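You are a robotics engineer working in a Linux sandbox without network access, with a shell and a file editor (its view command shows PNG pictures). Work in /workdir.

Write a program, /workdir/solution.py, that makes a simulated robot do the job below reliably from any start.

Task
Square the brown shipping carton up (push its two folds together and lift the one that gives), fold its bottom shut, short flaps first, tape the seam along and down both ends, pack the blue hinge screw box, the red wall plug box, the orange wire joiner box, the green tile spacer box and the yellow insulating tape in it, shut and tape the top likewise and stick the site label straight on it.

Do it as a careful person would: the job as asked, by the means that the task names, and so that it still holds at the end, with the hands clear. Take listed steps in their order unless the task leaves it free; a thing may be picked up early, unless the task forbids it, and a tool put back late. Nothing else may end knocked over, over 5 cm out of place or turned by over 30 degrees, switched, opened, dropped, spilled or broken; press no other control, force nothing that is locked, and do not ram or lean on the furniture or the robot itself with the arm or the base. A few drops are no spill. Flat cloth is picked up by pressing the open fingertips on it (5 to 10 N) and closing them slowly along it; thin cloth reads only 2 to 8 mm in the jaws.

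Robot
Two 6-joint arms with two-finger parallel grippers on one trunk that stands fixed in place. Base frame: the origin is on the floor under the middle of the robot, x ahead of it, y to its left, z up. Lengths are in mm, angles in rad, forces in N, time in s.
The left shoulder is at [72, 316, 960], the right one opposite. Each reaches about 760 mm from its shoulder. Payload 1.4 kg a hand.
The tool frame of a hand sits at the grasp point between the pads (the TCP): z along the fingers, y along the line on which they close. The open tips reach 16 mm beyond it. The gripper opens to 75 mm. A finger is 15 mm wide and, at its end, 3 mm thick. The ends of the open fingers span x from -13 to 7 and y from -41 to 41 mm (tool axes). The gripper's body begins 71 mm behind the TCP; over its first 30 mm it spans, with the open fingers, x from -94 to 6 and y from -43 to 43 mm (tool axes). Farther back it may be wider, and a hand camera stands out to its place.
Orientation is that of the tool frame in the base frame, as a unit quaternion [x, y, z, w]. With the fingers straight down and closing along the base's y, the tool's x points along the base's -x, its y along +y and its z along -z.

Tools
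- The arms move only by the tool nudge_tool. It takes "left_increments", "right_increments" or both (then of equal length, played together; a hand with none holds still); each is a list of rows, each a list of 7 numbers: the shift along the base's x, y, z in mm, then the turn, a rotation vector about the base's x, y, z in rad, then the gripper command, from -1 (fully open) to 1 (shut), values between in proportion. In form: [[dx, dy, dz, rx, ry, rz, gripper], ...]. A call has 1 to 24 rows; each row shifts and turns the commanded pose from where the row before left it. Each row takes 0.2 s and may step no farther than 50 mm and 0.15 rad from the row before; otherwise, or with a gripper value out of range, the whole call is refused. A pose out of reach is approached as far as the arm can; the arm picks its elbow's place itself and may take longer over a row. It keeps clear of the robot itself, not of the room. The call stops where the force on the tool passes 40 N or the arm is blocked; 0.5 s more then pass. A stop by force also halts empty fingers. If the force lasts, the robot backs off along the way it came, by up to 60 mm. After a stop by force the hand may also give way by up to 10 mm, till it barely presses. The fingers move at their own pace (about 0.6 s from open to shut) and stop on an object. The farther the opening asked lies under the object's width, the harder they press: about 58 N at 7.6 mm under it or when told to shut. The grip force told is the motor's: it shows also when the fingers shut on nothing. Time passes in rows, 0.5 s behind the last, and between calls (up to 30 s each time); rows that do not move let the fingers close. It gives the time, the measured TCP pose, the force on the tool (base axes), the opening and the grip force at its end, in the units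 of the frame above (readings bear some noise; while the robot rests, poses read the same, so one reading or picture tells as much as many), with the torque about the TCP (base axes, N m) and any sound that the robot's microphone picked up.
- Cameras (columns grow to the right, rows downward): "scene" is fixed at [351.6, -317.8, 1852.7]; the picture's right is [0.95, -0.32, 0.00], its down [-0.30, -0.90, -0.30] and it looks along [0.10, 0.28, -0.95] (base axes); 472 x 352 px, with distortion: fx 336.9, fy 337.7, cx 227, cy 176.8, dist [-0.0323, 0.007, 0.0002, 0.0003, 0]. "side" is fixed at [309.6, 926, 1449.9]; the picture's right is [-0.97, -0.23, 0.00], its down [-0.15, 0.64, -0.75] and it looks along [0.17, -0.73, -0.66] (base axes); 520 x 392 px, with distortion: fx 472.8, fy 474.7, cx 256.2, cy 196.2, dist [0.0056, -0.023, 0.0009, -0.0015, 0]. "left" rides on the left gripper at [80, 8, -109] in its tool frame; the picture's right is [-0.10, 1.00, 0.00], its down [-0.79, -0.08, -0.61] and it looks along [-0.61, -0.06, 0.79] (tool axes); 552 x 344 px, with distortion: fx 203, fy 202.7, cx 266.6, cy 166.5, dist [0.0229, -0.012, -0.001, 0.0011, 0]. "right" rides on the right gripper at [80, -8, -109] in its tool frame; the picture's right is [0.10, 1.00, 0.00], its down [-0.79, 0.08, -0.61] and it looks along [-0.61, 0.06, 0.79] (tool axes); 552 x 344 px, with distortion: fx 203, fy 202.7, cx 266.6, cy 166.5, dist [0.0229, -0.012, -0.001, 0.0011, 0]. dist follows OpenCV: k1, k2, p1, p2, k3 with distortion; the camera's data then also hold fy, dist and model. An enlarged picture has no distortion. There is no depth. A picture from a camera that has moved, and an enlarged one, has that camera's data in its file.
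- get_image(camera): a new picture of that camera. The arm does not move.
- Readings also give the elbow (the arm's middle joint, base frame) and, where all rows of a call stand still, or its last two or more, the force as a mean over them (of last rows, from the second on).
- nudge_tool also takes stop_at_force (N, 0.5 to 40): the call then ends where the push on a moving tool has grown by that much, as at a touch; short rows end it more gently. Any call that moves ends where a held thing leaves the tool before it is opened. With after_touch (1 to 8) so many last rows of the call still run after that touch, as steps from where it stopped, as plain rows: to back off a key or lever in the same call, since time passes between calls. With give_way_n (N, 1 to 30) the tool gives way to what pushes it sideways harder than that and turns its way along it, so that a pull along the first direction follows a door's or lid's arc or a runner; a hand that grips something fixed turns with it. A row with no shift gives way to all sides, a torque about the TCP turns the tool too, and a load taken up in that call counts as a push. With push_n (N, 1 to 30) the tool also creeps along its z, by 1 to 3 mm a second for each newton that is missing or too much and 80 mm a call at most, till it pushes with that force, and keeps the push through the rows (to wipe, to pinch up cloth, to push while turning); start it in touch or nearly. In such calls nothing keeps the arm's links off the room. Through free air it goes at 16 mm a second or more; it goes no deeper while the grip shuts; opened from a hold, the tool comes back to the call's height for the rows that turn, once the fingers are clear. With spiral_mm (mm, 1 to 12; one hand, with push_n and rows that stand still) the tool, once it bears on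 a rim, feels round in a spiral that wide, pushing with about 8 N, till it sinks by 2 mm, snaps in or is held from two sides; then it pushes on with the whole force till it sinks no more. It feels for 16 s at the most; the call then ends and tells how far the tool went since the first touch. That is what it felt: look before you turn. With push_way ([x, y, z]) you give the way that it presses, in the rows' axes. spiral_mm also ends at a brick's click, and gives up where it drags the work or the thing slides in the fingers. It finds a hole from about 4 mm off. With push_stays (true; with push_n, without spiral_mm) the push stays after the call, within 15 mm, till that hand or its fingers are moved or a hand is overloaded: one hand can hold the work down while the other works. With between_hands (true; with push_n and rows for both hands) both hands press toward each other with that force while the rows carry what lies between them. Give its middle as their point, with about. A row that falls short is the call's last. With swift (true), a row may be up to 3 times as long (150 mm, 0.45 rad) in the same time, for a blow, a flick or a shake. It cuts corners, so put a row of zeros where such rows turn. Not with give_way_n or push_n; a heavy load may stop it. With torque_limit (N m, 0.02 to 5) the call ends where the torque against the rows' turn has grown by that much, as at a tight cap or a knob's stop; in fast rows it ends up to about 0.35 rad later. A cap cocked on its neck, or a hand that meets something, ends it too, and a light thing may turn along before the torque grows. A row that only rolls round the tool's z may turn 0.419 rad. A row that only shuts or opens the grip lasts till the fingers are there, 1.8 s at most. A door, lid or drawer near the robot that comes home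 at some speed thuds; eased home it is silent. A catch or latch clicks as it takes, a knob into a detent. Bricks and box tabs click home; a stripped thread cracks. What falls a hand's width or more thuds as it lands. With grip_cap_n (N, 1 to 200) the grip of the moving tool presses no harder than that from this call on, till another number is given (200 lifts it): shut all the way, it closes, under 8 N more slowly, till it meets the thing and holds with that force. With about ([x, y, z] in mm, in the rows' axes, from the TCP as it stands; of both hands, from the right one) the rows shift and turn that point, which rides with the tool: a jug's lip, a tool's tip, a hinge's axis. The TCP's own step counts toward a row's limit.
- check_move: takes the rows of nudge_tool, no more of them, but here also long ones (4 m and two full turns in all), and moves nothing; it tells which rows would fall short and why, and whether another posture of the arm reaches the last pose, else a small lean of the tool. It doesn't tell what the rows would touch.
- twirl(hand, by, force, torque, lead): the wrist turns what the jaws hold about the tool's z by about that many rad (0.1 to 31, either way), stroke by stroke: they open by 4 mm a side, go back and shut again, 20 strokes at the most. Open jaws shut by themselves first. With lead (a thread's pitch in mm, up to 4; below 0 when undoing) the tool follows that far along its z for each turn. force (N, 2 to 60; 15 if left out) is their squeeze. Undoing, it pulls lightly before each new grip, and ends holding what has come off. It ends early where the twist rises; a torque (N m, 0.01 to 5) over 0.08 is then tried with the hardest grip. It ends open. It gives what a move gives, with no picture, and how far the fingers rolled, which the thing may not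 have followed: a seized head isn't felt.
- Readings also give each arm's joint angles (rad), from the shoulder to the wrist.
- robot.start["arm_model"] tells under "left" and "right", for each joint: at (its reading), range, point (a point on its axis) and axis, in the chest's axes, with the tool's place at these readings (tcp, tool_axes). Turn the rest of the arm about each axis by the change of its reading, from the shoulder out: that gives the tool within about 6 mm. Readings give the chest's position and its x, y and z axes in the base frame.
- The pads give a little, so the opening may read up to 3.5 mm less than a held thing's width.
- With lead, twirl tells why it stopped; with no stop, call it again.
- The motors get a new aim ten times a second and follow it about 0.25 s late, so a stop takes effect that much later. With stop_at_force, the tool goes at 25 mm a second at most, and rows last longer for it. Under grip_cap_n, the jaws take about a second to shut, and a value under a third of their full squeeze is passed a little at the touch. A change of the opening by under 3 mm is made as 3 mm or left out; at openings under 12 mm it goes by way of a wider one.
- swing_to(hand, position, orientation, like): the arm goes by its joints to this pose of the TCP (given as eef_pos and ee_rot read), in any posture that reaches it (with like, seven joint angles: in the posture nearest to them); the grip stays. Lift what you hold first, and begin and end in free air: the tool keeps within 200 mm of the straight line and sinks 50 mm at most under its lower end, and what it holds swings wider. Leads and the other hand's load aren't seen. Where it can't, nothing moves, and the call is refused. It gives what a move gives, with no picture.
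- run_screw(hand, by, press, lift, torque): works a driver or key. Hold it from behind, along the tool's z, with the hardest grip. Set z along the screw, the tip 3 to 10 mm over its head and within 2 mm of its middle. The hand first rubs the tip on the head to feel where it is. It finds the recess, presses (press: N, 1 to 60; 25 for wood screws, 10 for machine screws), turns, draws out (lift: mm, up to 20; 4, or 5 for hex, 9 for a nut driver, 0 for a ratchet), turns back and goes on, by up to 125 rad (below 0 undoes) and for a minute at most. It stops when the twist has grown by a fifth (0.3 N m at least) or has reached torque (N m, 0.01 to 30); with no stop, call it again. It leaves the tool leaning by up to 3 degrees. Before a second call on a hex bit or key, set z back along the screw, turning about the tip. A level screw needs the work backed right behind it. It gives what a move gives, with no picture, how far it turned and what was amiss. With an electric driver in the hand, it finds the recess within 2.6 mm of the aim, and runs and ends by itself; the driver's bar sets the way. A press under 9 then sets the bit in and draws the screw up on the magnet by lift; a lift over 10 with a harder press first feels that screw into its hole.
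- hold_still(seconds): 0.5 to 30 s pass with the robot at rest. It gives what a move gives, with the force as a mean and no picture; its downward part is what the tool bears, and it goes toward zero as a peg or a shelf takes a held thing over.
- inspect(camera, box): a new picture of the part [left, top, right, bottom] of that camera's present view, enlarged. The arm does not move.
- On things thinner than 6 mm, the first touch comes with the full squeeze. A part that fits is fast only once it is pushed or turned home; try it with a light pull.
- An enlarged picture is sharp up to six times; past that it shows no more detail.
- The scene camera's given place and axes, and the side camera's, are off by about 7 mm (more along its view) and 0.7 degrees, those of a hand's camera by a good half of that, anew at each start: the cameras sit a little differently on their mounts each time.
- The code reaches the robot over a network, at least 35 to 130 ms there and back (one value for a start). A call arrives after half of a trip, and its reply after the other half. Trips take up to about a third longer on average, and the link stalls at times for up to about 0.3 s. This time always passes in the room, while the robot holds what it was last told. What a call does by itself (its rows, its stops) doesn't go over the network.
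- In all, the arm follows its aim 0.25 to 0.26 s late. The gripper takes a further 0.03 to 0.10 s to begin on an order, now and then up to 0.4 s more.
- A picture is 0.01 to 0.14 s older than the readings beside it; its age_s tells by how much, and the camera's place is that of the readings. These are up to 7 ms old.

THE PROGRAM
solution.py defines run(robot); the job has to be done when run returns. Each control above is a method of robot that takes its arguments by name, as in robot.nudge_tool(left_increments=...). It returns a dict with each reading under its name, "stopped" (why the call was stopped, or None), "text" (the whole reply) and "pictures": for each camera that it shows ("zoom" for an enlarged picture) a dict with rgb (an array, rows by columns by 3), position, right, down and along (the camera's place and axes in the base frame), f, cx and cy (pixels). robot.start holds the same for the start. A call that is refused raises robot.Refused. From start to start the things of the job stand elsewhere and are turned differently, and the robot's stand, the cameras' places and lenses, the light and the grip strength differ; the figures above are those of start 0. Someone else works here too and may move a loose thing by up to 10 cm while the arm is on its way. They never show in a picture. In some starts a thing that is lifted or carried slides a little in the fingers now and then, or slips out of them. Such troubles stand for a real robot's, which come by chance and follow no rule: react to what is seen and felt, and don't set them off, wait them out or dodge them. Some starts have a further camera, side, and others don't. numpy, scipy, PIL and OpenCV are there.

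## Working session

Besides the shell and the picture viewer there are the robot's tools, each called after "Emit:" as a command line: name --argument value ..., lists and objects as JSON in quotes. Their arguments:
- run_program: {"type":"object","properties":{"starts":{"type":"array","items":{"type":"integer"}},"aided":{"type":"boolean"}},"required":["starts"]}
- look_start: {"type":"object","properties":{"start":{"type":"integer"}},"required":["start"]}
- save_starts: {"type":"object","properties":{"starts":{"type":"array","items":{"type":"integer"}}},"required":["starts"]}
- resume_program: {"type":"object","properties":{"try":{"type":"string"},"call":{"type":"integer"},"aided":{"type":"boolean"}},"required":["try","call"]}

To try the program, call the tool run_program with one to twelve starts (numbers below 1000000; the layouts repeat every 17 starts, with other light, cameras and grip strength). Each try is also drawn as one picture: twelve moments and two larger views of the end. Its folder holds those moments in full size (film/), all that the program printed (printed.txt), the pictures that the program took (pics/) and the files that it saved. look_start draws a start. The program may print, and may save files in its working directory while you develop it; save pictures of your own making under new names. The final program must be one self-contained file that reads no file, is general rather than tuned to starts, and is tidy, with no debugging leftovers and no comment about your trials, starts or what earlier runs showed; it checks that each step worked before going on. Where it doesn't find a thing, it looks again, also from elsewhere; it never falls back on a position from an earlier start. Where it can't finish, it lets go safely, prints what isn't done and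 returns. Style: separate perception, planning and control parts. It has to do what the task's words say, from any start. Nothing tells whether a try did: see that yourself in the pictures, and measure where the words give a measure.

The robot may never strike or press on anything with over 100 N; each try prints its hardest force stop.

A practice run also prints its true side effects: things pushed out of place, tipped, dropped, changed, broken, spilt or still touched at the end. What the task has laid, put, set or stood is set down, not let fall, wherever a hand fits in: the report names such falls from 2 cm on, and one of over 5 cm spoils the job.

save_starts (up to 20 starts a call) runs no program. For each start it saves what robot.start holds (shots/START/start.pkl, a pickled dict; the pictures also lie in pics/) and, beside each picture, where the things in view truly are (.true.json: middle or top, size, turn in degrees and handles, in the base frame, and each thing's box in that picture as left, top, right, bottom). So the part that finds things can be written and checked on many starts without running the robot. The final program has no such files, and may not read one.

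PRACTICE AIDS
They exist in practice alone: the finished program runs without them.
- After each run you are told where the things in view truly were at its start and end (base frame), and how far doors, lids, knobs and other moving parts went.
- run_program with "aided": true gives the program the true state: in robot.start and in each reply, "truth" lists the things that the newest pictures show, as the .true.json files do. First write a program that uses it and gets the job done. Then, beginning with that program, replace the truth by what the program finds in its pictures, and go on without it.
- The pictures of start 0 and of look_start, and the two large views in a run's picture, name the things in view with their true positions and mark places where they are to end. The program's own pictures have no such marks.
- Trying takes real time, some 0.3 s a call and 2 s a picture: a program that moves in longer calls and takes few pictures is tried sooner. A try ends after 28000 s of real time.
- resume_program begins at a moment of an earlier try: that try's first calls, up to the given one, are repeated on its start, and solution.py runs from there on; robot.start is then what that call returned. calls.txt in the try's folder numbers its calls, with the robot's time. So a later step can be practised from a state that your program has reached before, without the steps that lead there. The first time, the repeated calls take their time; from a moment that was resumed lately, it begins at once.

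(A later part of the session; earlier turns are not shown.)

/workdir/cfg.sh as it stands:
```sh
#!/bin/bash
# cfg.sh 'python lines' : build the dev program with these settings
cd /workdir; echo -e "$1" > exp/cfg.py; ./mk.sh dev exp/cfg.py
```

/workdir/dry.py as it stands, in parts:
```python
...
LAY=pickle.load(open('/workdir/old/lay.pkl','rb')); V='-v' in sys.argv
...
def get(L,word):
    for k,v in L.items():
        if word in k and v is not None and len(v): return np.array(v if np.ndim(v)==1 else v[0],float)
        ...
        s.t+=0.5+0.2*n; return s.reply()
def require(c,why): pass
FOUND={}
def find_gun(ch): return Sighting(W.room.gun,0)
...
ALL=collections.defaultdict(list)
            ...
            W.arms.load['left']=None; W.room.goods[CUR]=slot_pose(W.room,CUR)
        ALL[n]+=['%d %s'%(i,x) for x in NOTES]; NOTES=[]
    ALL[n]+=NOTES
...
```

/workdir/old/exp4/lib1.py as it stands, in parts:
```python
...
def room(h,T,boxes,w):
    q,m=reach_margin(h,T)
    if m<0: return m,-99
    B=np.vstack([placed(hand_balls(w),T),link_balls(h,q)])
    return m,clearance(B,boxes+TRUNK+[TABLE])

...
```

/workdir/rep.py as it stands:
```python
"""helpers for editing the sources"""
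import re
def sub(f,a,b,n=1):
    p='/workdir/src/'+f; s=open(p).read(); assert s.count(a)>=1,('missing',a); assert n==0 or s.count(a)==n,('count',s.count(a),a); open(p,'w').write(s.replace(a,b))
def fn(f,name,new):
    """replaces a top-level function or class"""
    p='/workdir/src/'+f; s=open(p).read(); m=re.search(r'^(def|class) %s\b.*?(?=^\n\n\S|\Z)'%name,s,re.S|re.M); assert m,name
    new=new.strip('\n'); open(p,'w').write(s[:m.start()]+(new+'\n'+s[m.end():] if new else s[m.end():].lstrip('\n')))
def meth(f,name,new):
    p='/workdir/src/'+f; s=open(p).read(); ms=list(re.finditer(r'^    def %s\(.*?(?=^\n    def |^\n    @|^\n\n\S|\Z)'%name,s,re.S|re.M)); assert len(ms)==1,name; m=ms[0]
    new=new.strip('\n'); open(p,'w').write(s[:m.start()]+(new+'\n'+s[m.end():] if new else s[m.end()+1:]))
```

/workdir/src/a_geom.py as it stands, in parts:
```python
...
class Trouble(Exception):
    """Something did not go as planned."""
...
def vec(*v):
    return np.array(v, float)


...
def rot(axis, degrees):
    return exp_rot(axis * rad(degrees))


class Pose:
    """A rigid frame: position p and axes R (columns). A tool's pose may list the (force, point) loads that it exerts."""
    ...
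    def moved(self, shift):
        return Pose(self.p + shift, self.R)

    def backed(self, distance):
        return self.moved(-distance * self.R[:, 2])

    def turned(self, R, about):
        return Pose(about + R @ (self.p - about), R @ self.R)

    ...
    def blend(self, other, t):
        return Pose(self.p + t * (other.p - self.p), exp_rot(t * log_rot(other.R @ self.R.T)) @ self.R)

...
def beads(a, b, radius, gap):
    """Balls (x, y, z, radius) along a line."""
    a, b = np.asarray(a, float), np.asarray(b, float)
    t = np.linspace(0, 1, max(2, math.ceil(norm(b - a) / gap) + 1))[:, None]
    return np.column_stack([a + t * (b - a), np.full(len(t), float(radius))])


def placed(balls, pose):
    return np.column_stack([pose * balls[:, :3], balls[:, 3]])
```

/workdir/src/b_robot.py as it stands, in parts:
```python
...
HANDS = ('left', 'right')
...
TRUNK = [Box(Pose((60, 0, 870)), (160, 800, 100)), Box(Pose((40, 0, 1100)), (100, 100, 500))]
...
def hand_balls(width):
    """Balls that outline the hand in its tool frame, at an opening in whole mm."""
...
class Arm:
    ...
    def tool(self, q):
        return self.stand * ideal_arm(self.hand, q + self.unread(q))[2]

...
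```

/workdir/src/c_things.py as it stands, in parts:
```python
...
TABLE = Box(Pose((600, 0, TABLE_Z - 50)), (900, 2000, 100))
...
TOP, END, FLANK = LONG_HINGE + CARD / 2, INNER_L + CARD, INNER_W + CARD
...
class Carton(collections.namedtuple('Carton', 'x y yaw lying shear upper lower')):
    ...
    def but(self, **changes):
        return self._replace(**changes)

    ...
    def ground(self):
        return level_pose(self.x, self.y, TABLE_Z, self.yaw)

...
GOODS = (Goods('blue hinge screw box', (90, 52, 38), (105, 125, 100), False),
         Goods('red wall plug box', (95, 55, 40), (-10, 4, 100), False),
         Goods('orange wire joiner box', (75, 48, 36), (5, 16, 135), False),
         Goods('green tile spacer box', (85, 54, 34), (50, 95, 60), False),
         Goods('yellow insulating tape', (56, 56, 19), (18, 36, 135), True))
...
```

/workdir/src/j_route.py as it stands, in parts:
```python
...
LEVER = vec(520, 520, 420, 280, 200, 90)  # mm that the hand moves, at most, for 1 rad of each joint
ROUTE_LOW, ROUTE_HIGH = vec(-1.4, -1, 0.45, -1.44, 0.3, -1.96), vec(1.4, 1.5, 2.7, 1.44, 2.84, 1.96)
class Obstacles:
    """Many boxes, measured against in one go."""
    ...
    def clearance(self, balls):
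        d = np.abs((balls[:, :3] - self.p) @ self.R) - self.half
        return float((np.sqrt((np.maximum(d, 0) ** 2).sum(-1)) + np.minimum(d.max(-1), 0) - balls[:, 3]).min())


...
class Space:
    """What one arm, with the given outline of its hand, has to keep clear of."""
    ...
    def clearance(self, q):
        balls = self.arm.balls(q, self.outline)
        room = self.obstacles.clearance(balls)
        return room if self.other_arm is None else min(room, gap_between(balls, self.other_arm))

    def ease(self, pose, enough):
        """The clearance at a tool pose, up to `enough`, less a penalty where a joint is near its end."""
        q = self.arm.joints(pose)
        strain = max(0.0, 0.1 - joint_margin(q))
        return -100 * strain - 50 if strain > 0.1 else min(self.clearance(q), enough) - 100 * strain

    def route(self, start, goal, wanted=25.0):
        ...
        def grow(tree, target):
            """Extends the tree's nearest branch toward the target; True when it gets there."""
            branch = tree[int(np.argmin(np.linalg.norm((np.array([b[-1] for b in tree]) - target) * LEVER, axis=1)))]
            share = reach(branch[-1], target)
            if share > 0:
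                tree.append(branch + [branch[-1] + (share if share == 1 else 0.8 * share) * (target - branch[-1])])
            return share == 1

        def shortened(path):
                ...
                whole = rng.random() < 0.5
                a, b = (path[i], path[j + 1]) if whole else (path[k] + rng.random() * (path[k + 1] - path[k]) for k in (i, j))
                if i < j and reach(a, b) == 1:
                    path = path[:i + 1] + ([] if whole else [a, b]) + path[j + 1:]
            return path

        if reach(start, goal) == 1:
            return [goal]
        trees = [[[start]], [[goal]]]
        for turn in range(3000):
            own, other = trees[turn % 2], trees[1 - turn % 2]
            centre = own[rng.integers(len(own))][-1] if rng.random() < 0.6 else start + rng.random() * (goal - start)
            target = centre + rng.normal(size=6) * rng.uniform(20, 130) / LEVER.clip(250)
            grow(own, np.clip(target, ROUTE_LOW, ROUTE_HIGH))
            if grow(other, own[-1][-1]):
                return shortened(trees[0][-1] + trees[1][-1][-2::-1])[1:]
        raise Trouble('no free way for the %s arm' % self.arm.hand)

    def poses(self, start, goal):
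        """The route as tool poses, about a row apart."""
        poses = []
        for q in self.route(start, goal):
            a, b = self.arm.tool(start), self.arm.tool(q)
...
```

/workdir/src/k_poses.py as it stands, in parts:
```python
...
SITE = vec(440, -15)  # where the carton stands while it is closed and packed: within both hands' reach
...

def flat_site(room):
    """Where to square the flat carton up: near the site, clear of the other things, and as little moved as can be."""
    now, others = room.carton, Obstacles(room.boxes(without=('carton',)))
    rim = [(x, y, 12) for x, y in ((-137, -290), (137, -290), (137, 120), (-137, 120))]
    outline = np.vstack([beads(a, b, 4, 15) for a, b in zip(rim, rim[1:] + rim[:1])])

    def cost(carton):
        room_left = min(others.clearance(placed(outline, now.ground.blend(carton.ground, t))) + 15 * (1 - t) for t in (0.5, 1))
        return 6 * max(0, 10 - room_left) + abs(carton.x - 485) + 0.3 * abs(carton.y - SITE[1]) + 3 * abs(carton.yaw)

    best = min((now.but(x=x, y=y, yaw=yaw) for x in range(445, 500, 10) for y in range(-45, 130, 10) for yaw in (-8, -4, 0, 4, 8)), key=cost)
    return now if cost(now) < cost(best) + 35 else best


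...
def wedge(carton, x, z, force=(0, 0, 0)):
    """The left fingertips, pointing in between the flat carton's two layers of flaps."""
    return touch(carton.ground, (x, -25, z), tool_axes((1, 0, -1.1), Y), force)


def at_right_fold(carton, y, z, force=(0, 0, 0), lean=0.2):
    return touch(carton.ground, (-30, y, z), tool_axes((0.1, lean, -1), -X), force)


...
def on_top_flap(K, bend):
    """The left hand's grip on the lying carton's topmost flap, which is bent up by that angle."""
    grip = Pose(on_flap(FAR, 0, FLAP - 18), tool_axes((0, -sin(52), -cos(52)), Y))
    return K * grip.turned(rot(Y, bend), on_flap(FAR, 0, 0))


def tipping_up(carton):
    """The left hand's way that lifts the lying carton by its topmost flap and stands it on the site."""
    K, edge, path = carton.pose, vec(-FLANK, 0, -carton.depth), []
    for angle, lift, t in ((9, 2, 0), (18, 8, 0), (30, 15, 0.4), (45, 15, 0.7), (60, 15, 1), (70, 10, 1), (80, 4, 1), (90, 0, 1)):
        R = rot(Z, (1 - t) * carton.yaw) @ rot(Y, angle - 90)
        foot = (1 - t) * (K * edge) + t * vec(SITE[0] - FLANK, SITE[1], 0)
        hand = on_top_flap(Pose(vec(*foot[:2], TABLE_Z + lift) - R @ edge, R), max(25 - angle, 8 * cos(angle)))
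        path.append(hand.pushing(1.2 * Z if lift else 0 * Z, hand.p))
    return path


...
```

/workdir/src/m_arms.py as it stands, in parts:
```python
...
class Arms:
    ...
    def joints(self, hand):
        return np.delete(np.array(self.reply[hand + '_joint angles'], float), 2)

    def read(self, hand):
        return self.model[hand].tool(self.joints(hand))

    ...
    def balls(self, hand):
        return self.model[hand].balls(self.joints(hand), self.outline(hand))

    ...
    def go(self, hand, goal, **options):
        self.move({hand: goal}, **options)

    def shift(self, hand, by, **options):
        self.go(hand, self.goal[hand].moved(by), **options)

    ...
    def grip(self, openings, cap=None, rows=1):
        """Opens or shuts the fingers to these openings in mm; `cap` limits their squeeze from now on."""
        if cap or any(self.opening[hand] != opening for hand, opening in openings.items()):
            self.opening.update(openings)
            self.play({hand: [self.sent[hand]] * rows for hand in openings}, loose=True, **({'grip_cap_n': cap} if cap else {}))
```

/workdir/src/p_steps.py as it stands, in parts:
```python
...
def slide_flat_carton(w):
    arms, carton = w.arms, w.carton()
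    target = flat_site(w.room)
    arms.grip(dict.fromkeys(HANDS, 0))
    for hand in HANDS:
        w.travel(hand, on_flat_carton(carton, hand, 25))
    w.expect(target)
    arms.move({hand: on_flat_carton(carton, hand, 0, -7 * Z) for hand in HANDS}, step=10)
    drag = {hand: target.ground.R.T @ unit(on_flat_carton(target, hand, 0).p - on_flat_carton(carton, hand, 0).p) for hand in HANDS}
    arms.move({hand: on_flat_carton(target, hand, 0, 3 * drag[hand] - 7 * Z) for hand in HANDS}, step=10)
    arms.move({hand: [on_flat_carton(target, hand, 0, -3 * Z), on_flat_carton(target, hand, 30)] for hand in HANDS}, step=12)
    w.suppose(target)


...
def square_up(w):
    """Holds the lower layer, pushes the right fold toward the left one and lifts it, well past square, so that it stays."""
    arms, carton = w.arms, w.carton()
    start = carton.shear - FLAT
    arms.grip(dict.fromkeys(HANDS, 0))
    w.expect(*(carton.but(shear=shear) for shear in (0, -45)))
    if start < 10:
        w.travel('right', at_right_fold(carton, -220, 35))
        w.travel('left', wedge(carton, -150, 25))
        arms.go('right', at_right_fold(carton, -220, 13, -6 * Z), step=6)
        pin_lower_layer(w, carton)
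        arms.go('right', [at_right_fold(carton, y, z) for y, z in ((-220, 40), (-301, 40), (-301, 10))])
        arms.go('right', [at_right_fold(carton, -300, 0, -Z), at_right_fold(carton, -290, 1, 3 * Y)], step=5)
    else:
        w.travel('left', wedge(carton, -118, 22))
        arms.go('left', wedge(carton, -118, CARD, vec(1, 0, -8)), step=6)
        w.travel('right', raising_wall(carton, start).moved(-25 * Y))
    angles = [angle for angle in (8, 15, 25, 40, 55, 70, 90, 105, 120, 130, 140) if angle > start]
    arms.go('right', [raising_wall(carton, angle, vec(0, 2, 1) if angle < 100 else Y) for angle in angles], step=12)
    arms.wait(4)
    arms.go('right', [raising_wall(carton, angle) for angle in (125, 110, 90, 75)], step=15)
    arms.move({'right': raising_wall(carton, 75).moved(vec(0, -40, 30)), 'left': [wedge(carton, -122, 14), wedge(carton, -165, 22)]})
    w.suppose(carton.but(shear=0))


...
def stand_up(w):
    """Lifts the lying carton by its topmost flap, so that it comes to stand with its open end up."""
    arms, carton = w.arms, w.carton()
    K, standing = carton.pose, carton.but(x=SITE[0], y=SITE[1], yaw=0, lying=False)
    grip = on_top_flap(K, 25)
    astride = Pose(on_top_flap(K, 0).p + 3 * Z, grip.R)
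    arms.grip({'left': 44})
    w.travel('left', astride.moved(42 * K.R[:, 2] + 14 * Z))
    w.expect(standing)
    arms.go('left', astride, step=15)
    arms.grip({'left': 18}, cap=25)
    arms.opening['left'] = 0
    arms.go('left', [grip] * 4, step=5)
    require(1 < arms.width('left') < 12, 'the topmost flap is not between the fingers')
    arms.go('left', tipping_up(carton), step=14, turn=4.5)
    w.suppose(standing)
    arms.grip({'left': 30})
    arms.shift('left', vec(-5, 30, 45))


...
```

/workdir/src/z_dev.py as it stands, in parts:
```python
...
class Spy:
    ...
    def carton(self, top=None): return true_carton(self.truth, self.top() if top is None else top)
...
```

```bash
cd /workdir; python3 - <<'E'
from rep import *
fn('k_poses.py','flat_site','''
def flat_site(room, arms):
    """Where to square the flat carton up: within both arms' reach, clear of the other things, and little moved."""
    now, boxes = room.carton, room.boxes(without=('carton',))
    everything, fixtures = Obstacles(boxes), Obstacles(room.boxes(without=('carton', *GOODS)))
    left, right = (Space(arms[hand], hand_balls(0), boxes) for hand in HANDS)
    rim = [(x, y, 12) for x, y in ((-137, -290), (137, -290), (137, 130), (-137, 130))]
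    outline = np.vstack([beads(a, b, 4, 15) for a, b in zip(rim, rim[1:] + rim[:1])])

    def cost(carton):
        sliding = [(placed(outline, now.ground.blend(carton.ground, t)), 15 * t - 5) for t in (0.5, 1)]
        fixed, loose = (max(0, max(wanted - things.clearance(balls) for balls, wanted in sliding)) for things in (fixtures, everything))
        eases = (left.ease(wedge(carton, -150, 10), 6), left.ease(before_top_flap(carton.but(shear=0).pose), 6),
                 right.ease(at_right_fold(carton, -301, 10), 6))
        return 5 * fixed + loose + 4 * (18 - sum(eases)) + 0.5 * abs(carton.x - 485) + 0.2 * abs(carton.y - SITE[1]) + 2 * abs(carton.yaw)

    best = min((now.but(x=x, y=y, yaw=yaw) for x in range(445, 516, 14) for y in range(-45, 130, 14) for yaw in (-8, 0, 8)), key=cost)
    return now if cost(now) < cost(best) + 30 else best
''')
sub('k_poses.py','def tipping_up(','''def astride_top_flap(K):
    return Pose(on_top_flap(K, 0).p + 3 * Z, on_top_flap(K, 25).R)


def before_top_flap(K):
    return astride_top_flap(K).moved(42 * K.R[:, 2] + 14 * Z)


def tipping_up(''')
sub('p_steps.py',"""    grip = on_top_flap(K, 25)
    astride = Pose(on_top_flap(K, 0).p + 3 * Z, grip.R)
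""","")
sub('p_steps.py',"astride.moved(42 * K.R[:, 2] + 14 * Z)","before_top_flap(K)")
sub('p_steps.py',"arms.go('left', astride, step=15)","arms.go('left', astride_top_flap(K), step=15)")
sub('p_steps.py',"[grip] * 4","[on_top_flap(K, 25)] * 4")
sub('p_steps.py',"arms.shift('left', vec(-5, 30, 45))","arms.go('left', arms.goal['left'].backed(60).turned(rot(Y, -8), arms.goal['left'].p))")
sub('p_steps.py',"flat_site(w.room)","flat_site(w.room, w.arms.model)",2)
s=open('dry.py').read()
s=s.replace("        ALL[n]+=['%d","        if i==1: NOTES.append('flat at %s from %s'%(np.round(W.room.carton[:3]),LAY[n]['carton'] if 'carton' in LAY[n] else get(LAY[n],'carton')))\n        ALL[n]+=['%d")
open('dry.py','w').write(s)
E
./dry.py -s 1 4
```

```text
== layout 0 calls 19 robot 53 s cpu 18
1 flat at [520. 100.   0.] from [520. 100. -90.]
FAIL standing it bottom up: no free way for the left arm
== layout 1 calls 29 robot 76 s cpu 6
1 flat at [470.  50.   0.] from [470.  50. -90.]
== layout 2 calls 29 robot 79 s cpu 6
1 flat at [465.   7. -10.] from [ 465.    7. -100.]
2 pin_lower_layer:81 lo 1
2 pin_lower_layer:84 lo 4
2 square_up:117 lo -4
3 carton:44 lo 2
== layout 3 calls 36 robot 95 s cpu 5
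1 flat at [473  -3   0] from [405. -25. -73.]
== layout 4 calls 36 robot 100 s cpu 7
1 flat at [487 123   8] from [499. 107. -83.]
3 stand_up:130 lm3 2
== layout 5 calls 35 robot 96 s cpu 5
1 flat at [515  -3   0] from [370.   0. -90.]
== layout 6 calls 35 robot 96 s cpu 6
1 flat at [487  53   0] from [381.  43. -83.]
2 square_up:108 ro 2
== layout 7 calls 35 robot 95 s cpu 5
1 flat at [473  11   0] from [ 463.   18. -107.]
== layout 8 calls 29 robot 75 s cpu 3
1 flat at [470.   0.   0.] from [470.   0. -90.]
== layout 9 calls 35 robot 96 s cpu 6
1 flat at [487  53   0] from [437.  26. -83.]
== layout 10 calls 36 robot 95 s cpu 4
1 flat at [459  11   0] from [435. -18. -99.]
2 square_up:117 lo -3
3 carton:44 lo 1
== layout 11 calls 34 robot 94 s cpu 6
1 flat at [487  11   0] from [420.   0. -90.]
2 square_up:108 ro 3
== layout 12 calls 25 robot 73 s cpu 18
1 flat at [515 123   0] from [377. 121. -75.]
FAIL standing it bottom up: no free way for the left arm
== layout 13 calls 34 robot 94 s cpu 5
1 flat at [487  11   0] from [370.   0. -90.]
2 square_up:108 ro 2
== layout 14 calls 35 robot 97 s cpu 6
1 flat at [487  -3   0] from [393. -15. -82.]
2 square_up:108 ro 3
== layout 15 calls 34 robot 95 s cpu 5
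1 flat at [473  39   8] from [ 404.  -20. -103.]
== layout 16 calls 29 robot 76 s cpu 6
1 flat at [520.  50.   0.] from [520.  50. -90.]
```

```bash
cd /workdir; cat > exp/x.py <<'E'
_route=Space.route
def route(s,a,b,wanted=25.):
    try: return _route(s,a,b,wanted)
    except Trouble:
        print('start',a.round(2).tolist(),s.clearance(a),'goal',b.round(2).tolist(),s.clearance(b))
        for t in np.linspace(0,1,21):
            q=a+t*(b-a); B=s.arm.balls(q,s.outline); print('%.2f'%t,s.arm.tool(q).p,'%.0f'%s.clearance(q),['%.0f'%Obstacles([x]).clearance(B) for x in TRUNK+[TABLE]],'%.0f'%Obstacles(W.room.carton.boxes()).clearance(B))
        raise
Space.route=route
E
./dry.py 0 -s 1 3 -x exp/x.py
```

```text
start [-0.75, -0.1, 1.55, 1.2, 1.57, -0.0] 75.0061617272172 goal [0.51, -0.12, 2.92, -0.93, 1.14, -1.33] 22.971575883618325
0.00 [ 285.  506. 1079.] 75 ['75', '205', '265'] 303
0.05 [ 309.  500. 1066.] 75 ['75', '205', '265'] 300
0.10 [ 333.  491. 1053.] 75 ['75', '205', '265'] 281
0.15 [ 355.  479. 1041.] 75 ['75', '205', '265'] 261
0.20 [ 376.  465. 1029.] 75 ['75', '205', '265'] 240
0.25 [ 395.  449. 1017.] 75 ['75', '206', '259'] 219
0.30 [ 412.  430. 1005.] 75 ['75', '206', '247'] 197
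0.35 [427. 409. 995.] 75 ['75', '206', '236'] 174
0.40 [440. 386. 984.] 75 ['75', '207', '225'] 149
0.45 [450. 362. 975.] 75 ['75', '207', '214'] 122
0.50 [457. 337. 966.] 75 ['75', '208', '204'] 94
0.55 [461. 311. 958.] 67 ['75', '208', '196'] 67
0.60 [461. 284. 951.] 40 ['75', '208', '188'] 40
0.65 [459. 258. 945.] 19 ['75', '207', '181'] 19
0.70 [454. 232. 940.] -2 ['75', '204', '175'] -2
0.75 [445. 206. 936.] -3 ['75', '200', '170'] -3
0.80 [433. 181. 933.] -3 ['75', '194', '166'] -3
0.85 [419. 158. 931.] -3 ['75', '188', '164'] -3
0.90 [401. 137. 930.] -2 ['75', '182', '163'] -2
0.95 [381. 117. 931.] 8 ['72', '173', '163'] 8
1.00 [359. 100. 932.] 23 ['57', '150', '162'] 23
== layout 0 calls 19 robot 53 s cpu 18
1 flat at [520. 100.   0.] from [520. 100. -90.]
FAIL standing it bottom up: no free way for the left arm
```

```bash
cd /workdir; python3 - <<'E'
from rep import *
sub('j_route.py',"""        trees = [[[start]], [[goal]]]
        for turn in range(3000):
            own, other = trees[turn % 2], trees[1 - turn % 2]
            centre = own[rng.integers(len(own))][-1] if rng.random() < 0.6 else start + rng.random() * (goal - start)
            target = centre + rng.normal(size=6) * rng.uniform(20, 130) / LEVER.clip(250)
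            grow(own, np.clip(target, ROUTE_LOW, ROUTE_HIGH))
            if grow(other, own[-1][-1]):
                return shortened(trees[0][-1] + trees[1][-1][-2::-1])[1:]
        raise Trouble('no free way for the %s arm' % self.arm.hand)
""","""        trees = [[[start]], [[goal]]]
        low, high = np.min([ROUTE_LOW, start, goal], 0), np.max([ROUTE_HIGH, start, goal], 0)
        above = [self.arm.joints(self.arm.tool(q).moved(up * Z).backed(back))
                 for up, back in ((70, 0), (50, 60), (150, 0), (130, 80)) for q in (start, goal)]
        for turn in range(1200):
            own, other = trees[turn % 2], trees[1 - turn % 2]
            centre = own[rng.integers(len(own))][-1] if rng.random() < 0.6 else start + rng.random() * (goal - start)
            target = above[turn] if turn < len(above) else centre + rng.normal(size=6) * rng.uniform(20, 130) / LEVER.clip(250)
            grow(own, np.clip(target, low, high))
            if grow(other, own[-1][-1]):
                return shortened(trees[0][-1] + trees[1][-1][-2::-1])[1:]
        require(wanted > 10, 'no free way for the %s arm' % self.arm.hand)
        return self.route(start, goal, wanted - 8)
""")
sub('p_steps.py',"[wedge(carton, -122, 14), wedge(carton, -165, 22)]","[wedge(carton, -122, 14), wedge(carton, -150, 45)]")
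s=open('dry.py').read()
s=s.replace("def require(c,why): pass","def require(c,why):\n    if not c and ('no free' in why or 'no way' in why): raise Trouble(why)")
open('dry.py','w').write(s)
E
./dry.py 0 12 2 10 -s 1 10;  ./cfg.sh "LAST_STEP=10; ASSIST={'carton'}"
```

```text
== layout 0 calls 63 robot 173 s cpu 7
1 flat at [520. 100.   0.] from [520. 100. -90.]
9 fold_long_flaps:245 rc -8
9 fold_long_flaps:268 lc -13
9 fold_long_flaps:269 lc -13
== layout 12 calls 69 robot 193 s cpu 7
1 flat at [515 123   0] from [377. 121. -75.]
9 fold_long_flaps:245 rc -8
9 fold_long_flaps:268 lc -13
9 fold_long_flaps:269 lc -13
== layout 2 calls 64 robot 171 s cpu 6
1 flat at [465.   7. -10.] from [ 465.    7. -100.]
2 pin_lower_layer:81 lo 1
2 pin_lower_layer:84 lo 4
9 fold_long_flaps:245 rc -8
9 fold_long_flaps:268 lc -13
9 fold_long_flaps:269 lc -13
== layout 10 calls 71 robot 192 s cpu 12
1 flat at [459  11   0] from [435. -18. -99.]
9 fold_long_flaps:245 rc -8
9 fold_long_flaps:268 lc -13
9 fold_long_flaps:269 lc -13
```

Emit:
run_program --starts '[0,3,12,2]' --aided true

```text
start 0: the program ran to its end; ended at 304 s after 124 calls; force stops 0; side effects: none; picture: runs/062_start0/film.png
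truly, at the start (base frame, mm): brown shipping carton middle [520.0, 100.0, 742.0], turned -90.0 degrees; blue hinge screw box middle [398.0, 312.0, 759.0], turned 68.0 degrees; brown shipping carton inside top [475.0, 100.0, 828.0], turned -90.0 degrees; red wall plug box middle [418.0, 500.0, 760.0], turned -6.0 degrees; orange wire joiner box middle [703.0, 355.0, 758.0], turned -160.0 degrees; green tile spacer box middle [525.0, 311.0, 757.0], turned -90.0 degrees; yellow insulating tape middle [632.0, 482.0, 749.0], turned -110.0 degrees; site label middle [440.0, -415.0, 815.0], turned -90.0 degrees; brown shipping carton back bottom flap middle [426.0, -70.0, 752.0], turned to 0.0 degrees (shut 90.0, open 0.0); brown shipping carton right bottom flap middle [430.0, -105.0, 745.0], turned to -0.0 degrees (shut 90.0, open 0.0); brown shipping carton front bottom flap middle [426.0, 100.0, 742.0], turned to 0.0 degrees (shut 90.0, open 0.0); brown shipping carton left bottom flap middle [430.0, 135.0, 749.0], turned to 0.0 degrees (shut 90.0, open 0.0); brown shipping carton back wall middle [520.0, -70.0, 752.0], turned to 178.0 degrees (shut 90.0, open 0.0); brown shipping carton left wall middle [520.0, 135.0, 749.0], turned to 2.0 degrees (shut 90.0, open 0.0); brown shipping carton back top flap middle [614.0, -70.0, 752.0], turned to 0.0 degrees (shut 90.0, open 0.0); brown shipping carton front top flap middle [614.0, 100.0, 742.0], turned to 0.0 degrees (shut 90.0, open 0.0)
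truly, at the end (base frame, mm): brown shipping carton middle [352.0, -11.0, 876.0], turned -91.0 degrees; blue hinge screw box middle [398.0, 312.0, 759.0], turned 68.0 degrees; brown shipping carton inside top [439.0, -12.0, 921.0], turned -91.0 degrees; red wall plug box middle [418.0, 500.0, 760.0], turned -6.0 degrees; orange wire joiner box middle [703.0, 355.0, 758.0], turned -160.0 degrees; green tile spacer box middle [525.0, 311.0, 757.0], turned -90.0 degrees; yellow insulating tape middle [632.0, 482.0, 749.0], turned -110.0 degrees; site label middle [440.0, -415.0, 815.0], turned -90.0 degrees; label feeder middle [466.0, -415.0, 777.0], turned -90.0 degrees
truly, parts that move: brown shipping carton back bottom flap turns from 90 (shut) to 0 (open) degrees: 0 at the start, -11.9 to 90.3 on the way, 52.9 at the end; brown shipping carton right bottom flap turns from 90 (shut) to 0 (open) degrees: -0 at the start, -0 to 119.7 on the way, 88.8 at the end; brown shipping carton front bottom flap turns from 90 (shut) to 0 (open) degrees: 0 at the start, -1.8 to 90.3 on the way, 47.6 at the end; brown shipping carton left bottom flap turns from 90 (shut) to 0 (open) degrees: 0 at the start, 0 to 122.4 on the way, 88.6 at the end; brown shipping carton back wall turns from 90 (shut) to 0 (open) degrees: 178 at the start, 45 to 178 on the way, 91.8 at the end; brown shipping carton left wall turns from 90 (shut) to 0 (open) degrees: 2 at the start, 2 to 89.3 on the way, 88.2 at the end; brown shipping carton back top flap turns from 90 (shut) to 0 (open) degrees: 0 at the start, -1.8 to 2 on the way, 0.3 at the end; brown shipping carton front top flap turns from 90 (shut) to 0 (open) degrees: 0 at the start, 0 to 3.1 on the way, 2.3 at the end
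reached the end, cpu 30

start 3: the program ran to its end; ended at 325 s after 131 calls; force stops 0; side effects: none; picture: runs/062_start3/film.png
truly, at the start (base frame, mm): brown shipping carton middle [405.0, -25.0, 742.0], turned -73.0 degrees; blue hinge screw box middle [632.0, 261.0, 759.0], turned 175.0 degrees; brown shipping carton inside top [362.0, -38.0, 828.0], turned -73.0 degrees; red wall plug box middle [317.0, 290.0, 760.0], turned 79.0 degrees; orange wire joiner box middle [415.0, 285.0, 758.0], turned -32.0 degrees; green tile spacer box middle [428.0, 180.0, 757.0], turned 72.0 degrees; yellow insulating tape middle [676.0, 352.0, 749.0], turned 29.0 degrees; site label middle [512.0, -556.0, 815.0], turned -129.0 degrees; brown shipping carton left wall middle [395.0, 9.0, 749.0], turned to 2.0 degrees (shut 90.0, open 0.0); brown shipping carton left top flap middle [481.0, 35.0, 749.0], turned to 0.0 degrees (shut 90.0, open 0.0); brown shipping carton left bottom flap middle [309.0, -18.0, 749.0], turned to 0.0 degrees (shut 90.0, open 0.0); brown shipping carton front top flap middle [495.0, 3.0, 742.0], turned to 0.0 degrees (shut 90.0, open 0.0); brown shipping carton right bottom flap middle [380.0, -247.0, 745.0], turned to -0.0 degrees (shut 90.0, open 0.0); brown shipping carton front bottom flap middle [315.0, -53.0, 742.0], turned to 0.0 degrees (shut 90.0, open 0.0); brown shipping carton back bottom flap middle [366.0, -215.0, 752.0], turned to 0.0 degrees (shut 90.0, open 0.0); red tape gun middle [530.0, -385.0, 769.0], turned 10.0 degrees
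truly, at the end (base frame, mm): brown shipping carton middle [351.0, -2.0, 876.0], turned -90.0 degrees; blue hinge screw box middle [632.0, 261.0, 759.0], turned 175.0 degrees; brown shipping carton inside top [438.0, -2.0, 921.0], turned -90.0 degrees; red wall plug box middle [317.0, 290.0, 760.0], turned 79.0 degrees; orange wire joiner box middle [415.0, 285.0, 758.0], turned -32.0 degrees; green tile spacer box middle [478.0, 204.0, 757.0], turned 74.0 degrees; yellow insulating tape middle [676.0, 352.0, 749.0], turned 29.0 degrees; site label middle [512.0, -556.0, 815.0], turned -129.0 degrees; label feeder middle [532.0, -572.0, 777.0], turned -129.0 degrees; red tape gun middle [530.0, -385.0, 769.0], turned 10.0 degrees
truly, parts that move: brown shipping carton left wall turns from 90 (shut) to 0 (open) degrees: 2 at the start, 2 to 89.6 on the way, 88.3 at the end; brown shipping carton left top flap turns from 90 (shut) to 0 (open) degrees: 0 at the start, 0 to 0 on the way, -0 at the end; brown shipping carton left bottom flap turns from 90 (shut) to 0 (open) degrees: 0 at the start, 0 to 121.6 on the way, 88.6 at the end; brown shipping carton front top flap turns from 90 (shut) to 0 (open) degrees: 0 at the start, 0 to 2.3 on the way, 2.2 at the end; brown shipping carton right bottom flap turns from 90 (shut) to 0 (open) degrees: -0 at the start, -0.1 to 119.8 on the way, 88.7 at the end; brown shipping carton front bottom flap turns from 90 (shut) to 0 (open) degrees: 0 at the start, -2.9 to 90.3 on the way, 47.5 at the end; brown shipping carton back bottom flap turns from 90 (shut) to 0 (open) degrees: 0 at the start, -14.6 to 90.3 on the way, 52.9 at the end; brown shipping carton back wall turns from 90 (shut) to 0 (open) degrees: 178 at the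 start, 45 to 178 on the way, 91.7 at the end
reached the end, cpu 31

start 12: the program ran to its end; ended at 434 s after 171 calls; force stops 0; side effects: none; picture: runs/062_start12/film.png
truly, at the start (base frame, mm): brown shipping carton middle [377.0, 121.0, 742.0], turned -75.0 degrees; blue hinge screw box middle [359.0, 471.0, 759.0], turned 131.0 degrees; brown shipping carton inside top [334.0, 110.0, 828.0], turned -75.0 degrees; red wall plug box middle [513.0, 355.0, 760.0], turned -79.0 degrees; orange wire joiner box middle [508.0, 530.0, 758.0], turned 128.0 degrees; green tile spacer box middle [638.0, 459.0, 757.0], turned -112.0 degrees; yellow insulating tape middle [354.0, 373.0, 749.0], turned 176.0 degrees; site label middle [490.0, -396.0, 815.0], turned -81.0 degrees; brown shipping carton back bottom flap middle [329.0, -67.0, 752.0], turned to 0.0 degrees (shut 90.0, open 0.0); brown shipping carton front bottom flap middle [286.0, 97.0, 742.0], turned to 0.0 degrees (shut 90.0, open 0.0); brown shipping carton left bottom flap middle [281.0, 132.0, 749.0], turned to 0.0 degrees (shut 90.0, open 0.0); brown shipping carton back wall middle [420.0, -44.0, 752.0], turned to 178.0 degrees (shut 90.0, open 0.0); brown shipping carton left wall middle [368.0, 155.0, 749.0], turned to 2.0 degrees (shut 90.0, open 0.0); brown shipping carton left top flap middle [456.0, 177.0, 749.0], turned to 0.0 degrees (shut 90.0, open 0.0); brown shipping carton back top flap middle [511.0, -20.0, 752.0], turned to 0.0 degrees (shut 90.0, open 0.0); brown shipping carton front top flap middle [468.0, 144.0, 742.0], turned to 0.0 degrees (shut 90.0, open 0.0)
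truly, at the end (base frame, mm): brown shipping carton middle [353.0, -8.0, 876.0], turned -91.0 degrees; blue hinge screw box middle [359.0, 471.0, 759.0], turned 131.0 degrees; brown shipping carton inside top [439.0, -9.0, 921.0], turned -91.0 degrees; red wall plug box middle [513.0, 355.0, 760.0], turned -79.0 degrees; orange wire joiner box middle [508.0, 530.0, 758.0], turned 128.0 degrees; green tile spacer box middle [638.0, 459.0, 757.0], turned -112.0 degrees; yellow insulating tape middle [354.0, 373.0, 749.0], turned 176.0 degrees; site label middle [490.0, -396.0, 815.0], turned -81.0 degrees; label feeder middle [515.0, -392.0, 777.0], turned -81.0 degrees
truly, parts that move: brown shipping carton back bottom flap turns from 90 (shut) to 0 (open) degrees: 0 at the start, -14.4 to 90.3 on the way, 52.8 at the end; brown shipping carton front bottom flap turns from 90 (shut) to 0 (open) degrees: 0 at the start, -1.9 to 90.3 on the way, 47.7 at the end; brown shipping carton left bottom flap turns from 90 (shut) to 0 (open) degrees: 0 at the start, -0.6 to 122 on the way, 88.2 at the end; brown shipping carton back wall turns from 90 (shut) to 0 (open) degrees: 178 at the start, 45 to 178 on the way, 91.3 at the end; brown shipping carton left wall turns from 90 (shut) to 0 (open) degrees: 2 at the start, 2 to 89.8 on the way, 88.7 at the end; brown shipping carton left top flap turns from 90 (shut) to 0 (open) degrees: 0 at the start, 0 to 0.1 on the way, 0.1 at the end; brown shipping carton back top flap turns from 90 (shut) to 0 (open) degrees: 0 at the start, -1 to 0.8 on the way, -0.9 at the end; brown shipping carton front top flap turns from 90 (shut) to 0 (open) degrees: 0 at the start, 0 to 2.3 on the way, 2.3 at the end
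reached the end, cpu 39

start 2: the program ran to its end; ended at 430 s after 176 calls; force stops 0; side effects: none; picture: runs/062_start2/film.png
truly, at the start (base frame, mm): brown shipping carton middle [465.0, 7.0, 742.0], turned -100.0 degrees; blue hinge screw box middle [430.0, 344.0, 759.0], turned 139.0 degrees; brown shipping carton inside top [421.0, 15.0, 828.0], turned -100.0 degrees; red wall plug box middle [298.0, 207.0, 760.0], turned 111.0 degrees; orange wire joiner box middle [410.0, 226.0, 758.0], turned 11.0 degrees; green tile spacer box middle [541.0, 203.0, 757.0], turned -175.0 degrees; yellow insulating tape middle [597.0, 291.0, 749.0], turned 1.0 degrees; site label middle [363.0, -529.0, 815.0], turned -84.0 degrees; brown shipping carton back bottom flap middle [343.0, -143.0, 752.0], turned to 0.0 degrees (shut 90.0, open 0.0); brown shipping carton left bottom flap middle [383.0, 58.0, 749.0], turned to 0.0 degrees (shut 90.0, open 0.0); brown shipping carton right bottom flap middle [340.0, -179.0, 745.0], turned to -0.0 degrees (shut 90.0, open 0.0); brown shipping carton front bottom flap middle [373.0, 24.0, 742.0], turned to 0.0 degrees (shut 90.0, open 0.0); brown shipping carton back wall middle [435.0, -160.0, 752.0], turned to 178.0 degrees (shut 90.0, open 0.0); brown shipping carton left wall middle [471.0, 42.0, 749.0], turned to 2.0 degrees (shut 90.0, open 0.0); brown shipping carton right wall middle [429.0, -195.0, 745.0], turned to 2.0 degrees (shut 90.0, open 0.0); brown shipping carton back top flap middle [527.0, -176.0, 752.0], turned to 0.0 degrees (shut 90.0, open 0.0)
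truly, at the end (base frame, mm): brown shipping carton middle [350.0, -27.0, 876.0], turned -89.0 degrees; blue hinge screw box middle [430.0, 344.0, 759.0], turned 139.0 degrees; brown shipping carton inside top [437.0, -25.0, 921.0], turned -89.0 degrees; red wall plug box middle [298.0, 207.0, 760.0], turned 111.0 degrees; orange wire joiner box middle [409.0, 227.0, 758.0], turned 12.0 degrees; green tile spacer box middle [568.0, 267.0, 757.0], turned 158.0 degrees; yellow insulating tape middle [605.0, 311.0, 749.0], turned -6.0 degrees; site label middle [363.0, -529.0, 815.0], turned -84.0 degrees; label feeder middle [389.0, -526.0, 777.0], turned -84.0 degrees; red tape gun middle [428.0, -358.0, 769.0], turned -7.0 degrees; brown shipping carton right wall middle [439.0, -148.0, 876.0], turned to 89.1 degrees (shut 90.0, open 0.0); brown shipping carton right bottom flap middle [439.0, -105.0, 925.0], turned to 88.1 degrees (shut 90.0, open 0.0)
truly, parts that move: brown shipping carton back bottom flap turns from 90 (shut) to 0 (open) degrees: 0 at the start, -14.4 to 90.3 on the way, 52.7 at the end; brown shipping carton left bottom flap turns from 90 (shut) to 0 (open) degrees: 0 at the start, -1.3 to 118.4 on the way, 87.9 at the end; brown shipping carton right bottom flap turns from 90 (shut) to 0 (open) degrees: -0 at the start, -0.1 to 117.5 on the way, 88.1 at the end; brown shipping carton front bottom flap turns from 90 (shut) to 0 (open) degrees: 0 at the start, -2 to 90.3 on the way, 47.8 at the end; brown shipping carton back wall turns from 90 (shut) to 0 (open) degrees: 178 at the start, 45 to 178 on the way, 90.9 at the end; brown shipping carton left wall turns from 90 (shut) to 0 (open) degrees: 2 at the start, 2 to 89.4 on the way,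 89.1 at the end; brown shipping carton right wall turns from 90 (shut) to 0 (open) degrees: 2 at the start, 2 to 135 on the way, 89.1 at the end; brown shipping carton back top flap turns from 90 (shut) to 0 (open) degrees: 0 at the start, -1.2 to 3.3 on the way, 3.3 at the end
reached the end, cpu 36
```

```bash
cd /workdir; cat > br <<'E'
#!/bin/bash
# br run [first last]: brief log
./lg $1 ${2:-0} ${3:-99} '^==|!!|SEEN|GAVE|Error|THINGS|CHECK' | sed -E 's/^== ([0-9]+) (.{0,22}).*\(resume at ([0-9]+).*/[\1 \2 @\3]/; s/ +SEEN .* TRUE / /' | awk '/^\[|^#####/{printf "\n"} {printf "%s", $0}END{printf "\n"}'
E
chmod +x br; ./br 62 1; ./lg 62_12 2 3 | grep -v carton:4
```

```text
##### 062_start0
[2 squaring the carton up @41] L(524 110) y1.0 s-2 (0 -1 1 0)
[3 standing it bottom up  @62] S(441 -12) y0.0 s-5 (0 1 1 0)
[4 setting the carton in  @74] S(439 -15) y0.0 s-1 (0 1 0 0)
[5 folding the bottom's l @85] S(440 -8) y0.0 s-2 (0 1 63 0)
[7 folding the bottom's r @94] S(440 -14) y0.0 s-2 (0 0 63 61)
[9 folding the bottom's l @102] S(439 -15) y-1.0 s-2 (48 53 89 89)== end (resume at 123)
##### 062_start12
[1 sliding the flat carto @42] L(486 23) y3.0 s-88 (0 0 0 0)
[2 squaring the carton up @50] L(490 29) y4.0 s-88 (0 0 0 0)
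[2 squaring the carton up @70] L(493 37) y4.0 s-88 (0 0 -1 0)
[2 squaring the carton up @89] L(497 49) y7.0 s-2 (0 0 0 0)
[3 standing it bottom up  @110] S(421 -11) y-1.0 s-6 (0 -2 0 0)
[4 setting the carton in  @121] S(434 -13) y0.0 s0 (0 -2 0 1)
[5 folding the bottom's l @132] S(437 -6) y0.0 s-2 (0 -2 62 1)
[7 folding the bottom's r @141] S(439 -12) y0.0 s-2 (0 -2 62 62)
[9 folding the bottom's l @149] S(440 -11) y-1.0 s-1 (48 53 88 88)== end (resume at 170)
##### 062_start2
[1 sliding the flat carto @41] L(461 29) y-2.0 s-88 (0 0 0 0)
[2 squaring the carton up @50]   !! step failed: the move was stopped: out of reach L(469 27) y-4.0 s-88 (0 0 0 0)
[2 squaring the carton up @59]   !! step failed: the move was stopped: out of reach L(537 64) y-23.0 s-88 (0 0 0 0)   !! carton seen wrongly
[2 squaring the carton up @70] L(552 78) y-22.0 s-2 (0 0 0 0)
[3 standing it bottom up  @99] S(448 -5) y2.0 s-5 (0 1 -1 0)
[4 setting the carton in  @111] S(445 -14) y0.0 s-1 (0 1 -1 1)
[5 folding the bottom's l @122] S(445 51) y-1.0 s-2 (-1 1 62 1)   !! carton seen wrongly
[6 setting the carton in  @131] S(438 -11) y0.0 s-3 (-1 1 62 1)
[7 folding the bottom's r @138] S(437 -45) y0.0 s-2 (-1 0 61 59)
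[8 setting the carton in  @146] S(441 -15) y1.0 s-1 (-1 0 61 59)
[9 folding the bottom's l @153] S(437 -27) y1.0 s-1 (48 53 88 88)== end (resume at 176)
##### 062_start3
[1 sliding the flat carto @41] L(477 -10) y2.0 s-88 (0 0 0 0)
[2 squaring the carton up @50] L(483 0) y2.0 s-2 (0 0 0 0)
[3 standing it bottom up  @70] S(423 -5) y0.0 s-5 (0 -2 0 0)
[4 setting the carton in  @81] S(436 -8) y1.0 s0 (0 -2 0 0)
[5 folding the bottom's l @92] S(436 -2) y0.0 s-2 (0 -2 62 0)
[7 folding the bottom's r @101] S(437 -6) y0.0 s-2 (0 -2 62 61)
[9 folding the bottom's l @109] S(438 -5) y0.0 s-2 (48 53 89 89)== end (resume at 130)
##### 062_start12
== 2 squaring the carton up (resume at 50, t=105)
#52 square_up:7 R(471 -200 776) e(-1 -1 1) F(-4 -1 0) w0.0
#53 square_up:8 L(343 -13 768) e(2 -2 3) F(0 0 1) w0.0
#54 square_up:9 R(468 -202 750) e(-4 -3 -3) F(-4 -1 4) w0.0 | L(485 23) y3.0 s-88 (0 0 0 0) tilt2
#55 pin_lower_layer:4 L(341 -9 742) e(-2 2 2) F(-2 2 4) w0.0
#56 pin_lower_layer:7 L(341 -11 744) e(-2 1 -3) F(1 -1 1) w0.0
#57 pin_lower_layer:8 L(343 -11 745) e(-2 1 -4) F(-1 0 -1) w0.0
#58 pin_lower_layer:8 L(343 -11 746) e(-2 2 -5) F(-1 0 -1) w0.0
#59 pin_lower_layer:8 L(343 -11 746) e(-2 3 -5) F(0 -1 0) w0.0
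#60 pin_lower_layer:9 L(363 -9 749) e(-8 3 -3) F(-4 3 1) w0.0 | L(488 23) y3.0 s-88 (0 0 0 0) tilt2
#61 pin_lower_layer:11 L(362 -10 746) e(-1 0 1) F(-2 3 9) w0.0
#62 square_up:11 R(479 -270 760) e(3 11 10) F(-3 3 3) w0.0 | L(488 25) y4.0 s-88 (0 0 0 0)
#63 square_up:12 R(481 -264 754) e(5 6 13) F(1 -3 4) w0.0 | L(487 27) y4.0 s-88 (0 0 0 0)
#64 square_up:18 R(465 -91 897) e(6 -112 59) F(1 0 1) w0.0
#65 square_up:18 R(458 24 842) e(-1 3 4) F(-1 -1 0) w0.0
#66 wait:1
#67 square_up:20 R(470 -137 884) e(1 4 -3) F(2 0 0) w0.0
#68 square_up:21 L(344 -13 783) e(3 -2 -2) F(1 -2 -1) w0.0 R(467 -178 912) e(-2 2 -6) F(-1 0 0) w0.0 | L(490 29) y4.0 s-88 (0 0 0 0)
   SEEN L(494 28) y3.6 s-88 (0 0 0 0)  TRUE L(490 29) y4.0 s-88 (0 0 0 0)
== 2 squaring the carton up (resume at 70, t=160)
#72 square_up:7 R(478 -194 778) e(0 -1 3) F(-1 -1 0) w0.0
#73 square_up:8 L(347 -9 767) e(1 -3 2) F(1 0 0) w0.0
#74 square_up:9 R(473 -196 750) e(-5 -2 -3) F(0 0 4) w0.0 | L(490 29) y4.0 s-88 (0 0 0 0) tilt2
#75 pin_lower_layer:4 L(346 -5 742) e(-2 1 2) F(-3 2 3) w0.0
#76 pin_lower_layer:7 L(346 -5 743) e(-2 1 -4) F(0 0 0) w0.0
#77 pin_lower_layer:8 L(348 -7 746) e(-2 1 -5) F(-1 1 -1) w0.0
#78 pin_lower_layer:9 L(368 -4 749) e(-8 2 -2) F(-3 2 0) w0.0 | L(493 29) y3.0 s-88 (0 0 0 0) tilt2
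#79 pin_lower_layer:11 L(366 -5 746) e(-2 0 0) F(-2 2 12) w0.0
#80 square_up:11 R(487 -272 759) e(4 2 9) F(1 1 2) w0.0 | L(493 29) y3.0 s-88 (0 0 0 0)
#81 square_up:12 R(487 -261 746) e(5 3 5) F(0 -4 2) w0.0 | L(493 30) y4.0 s-88 (0 0 0 0)
#82 square_up:18 R(470 -85 899) e(6 -112 62) F(3 0 0) w0.0 | L(492 37) y5.0 s-88 (0 0 0 0)
#83 square_up:18 R(463 31 844) e(-1 4 6) F(0 -1 0) w0.0
#84 wait:1
#85 square_up:20 R(474 -132 886) e(0 3 -2) F(1 0 0) w0.0
#86 square_up:21 L(348 -10 783) e(2 -3 -2) F(1 -1 -1) w0.0 R(472 -172 916) e(-2 2 -2) F(-1 0 -1) w0.0 | L(493 37) y4.0 s-88 (0 0 -1 0)
   SEEN L(497 36) y4.3 s-88 (0 0 0 0)  TRUE L(493 37) y4.0 s-88 (0 0 -1 0)
== 2 squaring the carton up (resume at 89, t=213)
#91 square_up:7 R(485 -187 778) e(1 -2 3) F(0 0 -1) w0.0
#92 square_up:8 L(350 -1 767) e(0 -1 2) F(-1 2 1) w0.0
#93 square_up:9 R(479 -189 750) e(-5 -4 -3) F(3 0 4) w0.0 | L(493 37) y4.0 s-88 (0 0 -1 0) tilt2
#94 pin_lower_layer:4 L(349 1 742) e(-2 0 2) F(-1 1 3) w0.0
#95 pin_lower_layer:7 L(350 3 743) e(-2 3 -4) F(0 1 -1) w0.0
#96 pin_lower_layer:8 L(351 -1 746) e(-2 1 -5) F(-1 1 0) w0.0
#97 pin_lower_layer:8 L(352 -1 748) e(-1 -1 -4) F(2 -1 -1) w0.0
#98 pin_lower_layer:8 L(351 0 748) e(-1 -1 -2) F(1 -1 0) w0.0
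#99 pin_lower_layer:9 L(373 5 749) e(-6 3 -2) F(-2 1 0) w0.0 | L(498 37) y4.0 s-88 (0 0 0 0) tilt2
#100 pin_lower_layer:11 L(372 4 747) e(-1 3 1) F(-1 -1 9) w0.0
#101 square_up:11 R(491 -265 753) e(1 1 3) F(1 1 0) w0.0 | L(498 37) y4.0 s-88 (0 0 0 0)
#102 square_up:12 R(489 -254 742) e(-1 1 1) F(2 -4 3) w0.0
#103 square_up:18 R(478 -86 895) e(10 -121 58) F(-4 -2 -2) w0.0 | L(497 47) y6.0 s-2 (0 0 0 0)
#104 square_up:18 R(467 27 851) e(0 -8 13) F(0 -5 3) w0.0 | L(497 49) y7.0 s45 (0 0 0 0)
#105 wait:1
#106 square_up:20 R(477 -124 884) e(-2 2 -4) F(-2 -1 -1) w0.0 | L(497 49) y7.0 s-1 (0 0 0 0)
#107 square_up:21 L(352 -3 783) e(2 -3 -2) F(1 0 0) w0.0 R(478 -166 914) e(-1 1 -4) F(-1 0 0) w0.0 | L(497 49) y7.0 s-2 (0 0 0 0)
   SEEN L(501 48) y6.4 s-2 (0 0 0 0)  TRUE L(497 49) y7.0 s-2 (0 0 0 0)
== 3 standing it bottom up (resume at 110, t=269)
#112 stand_up:4 L(291 514 1064) e(0 0 -2) F(1 -1 -1) w43.6
#113 stand_up:5 L(351 15 931) e(1 0 3) F(-1 2 1) w43.6
#114 stand_up:7 L(391 21 914) e(-1 1 0) F(-1 0 1) w43.6
#115 stand_up:8 L(391 19 914) e(0 0 0) F(0 0 0) w19.1 | L(497 49) y7.0 s-2 (0 0 0 0)
#116 stand_up:10 L(401 18 952) e(3 -3 11) F(1 0 -1) w3.0 | L(483 48) y7.0 s-3 (0 -14 0 0) tilt7
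#117 stand_up:12 L(407 -31 1052) e(-120 -2 65) F(-4 2 -3) w3.0 | S(379 -11) y0.0 s-3 (0 -3 0 0) tilt65
#118 stand_up:12 L(517 -30 987) e(-9 -1 0) F(-2 0 6) w3.0 | S(425 -11) y-1.0 s-6 (0 -1 0 0) tilt91
#119 stand_up:14 L(516 -28 968) e(-11 1 -19) F(-1 0 1) w30.0 | S(421 -11) y-1.0 s-6 (0 -2 0 0)
#120 stand_up:15 L(523 17 1024) e(0 -1 0) F(5 0 1) w30.0
   SEEN S(426 -11) y-0.9 s-7 (-1 -1 1 0)  TRUE S(421 -11) y-1.0 s-6 (0 -2 0 0)
```

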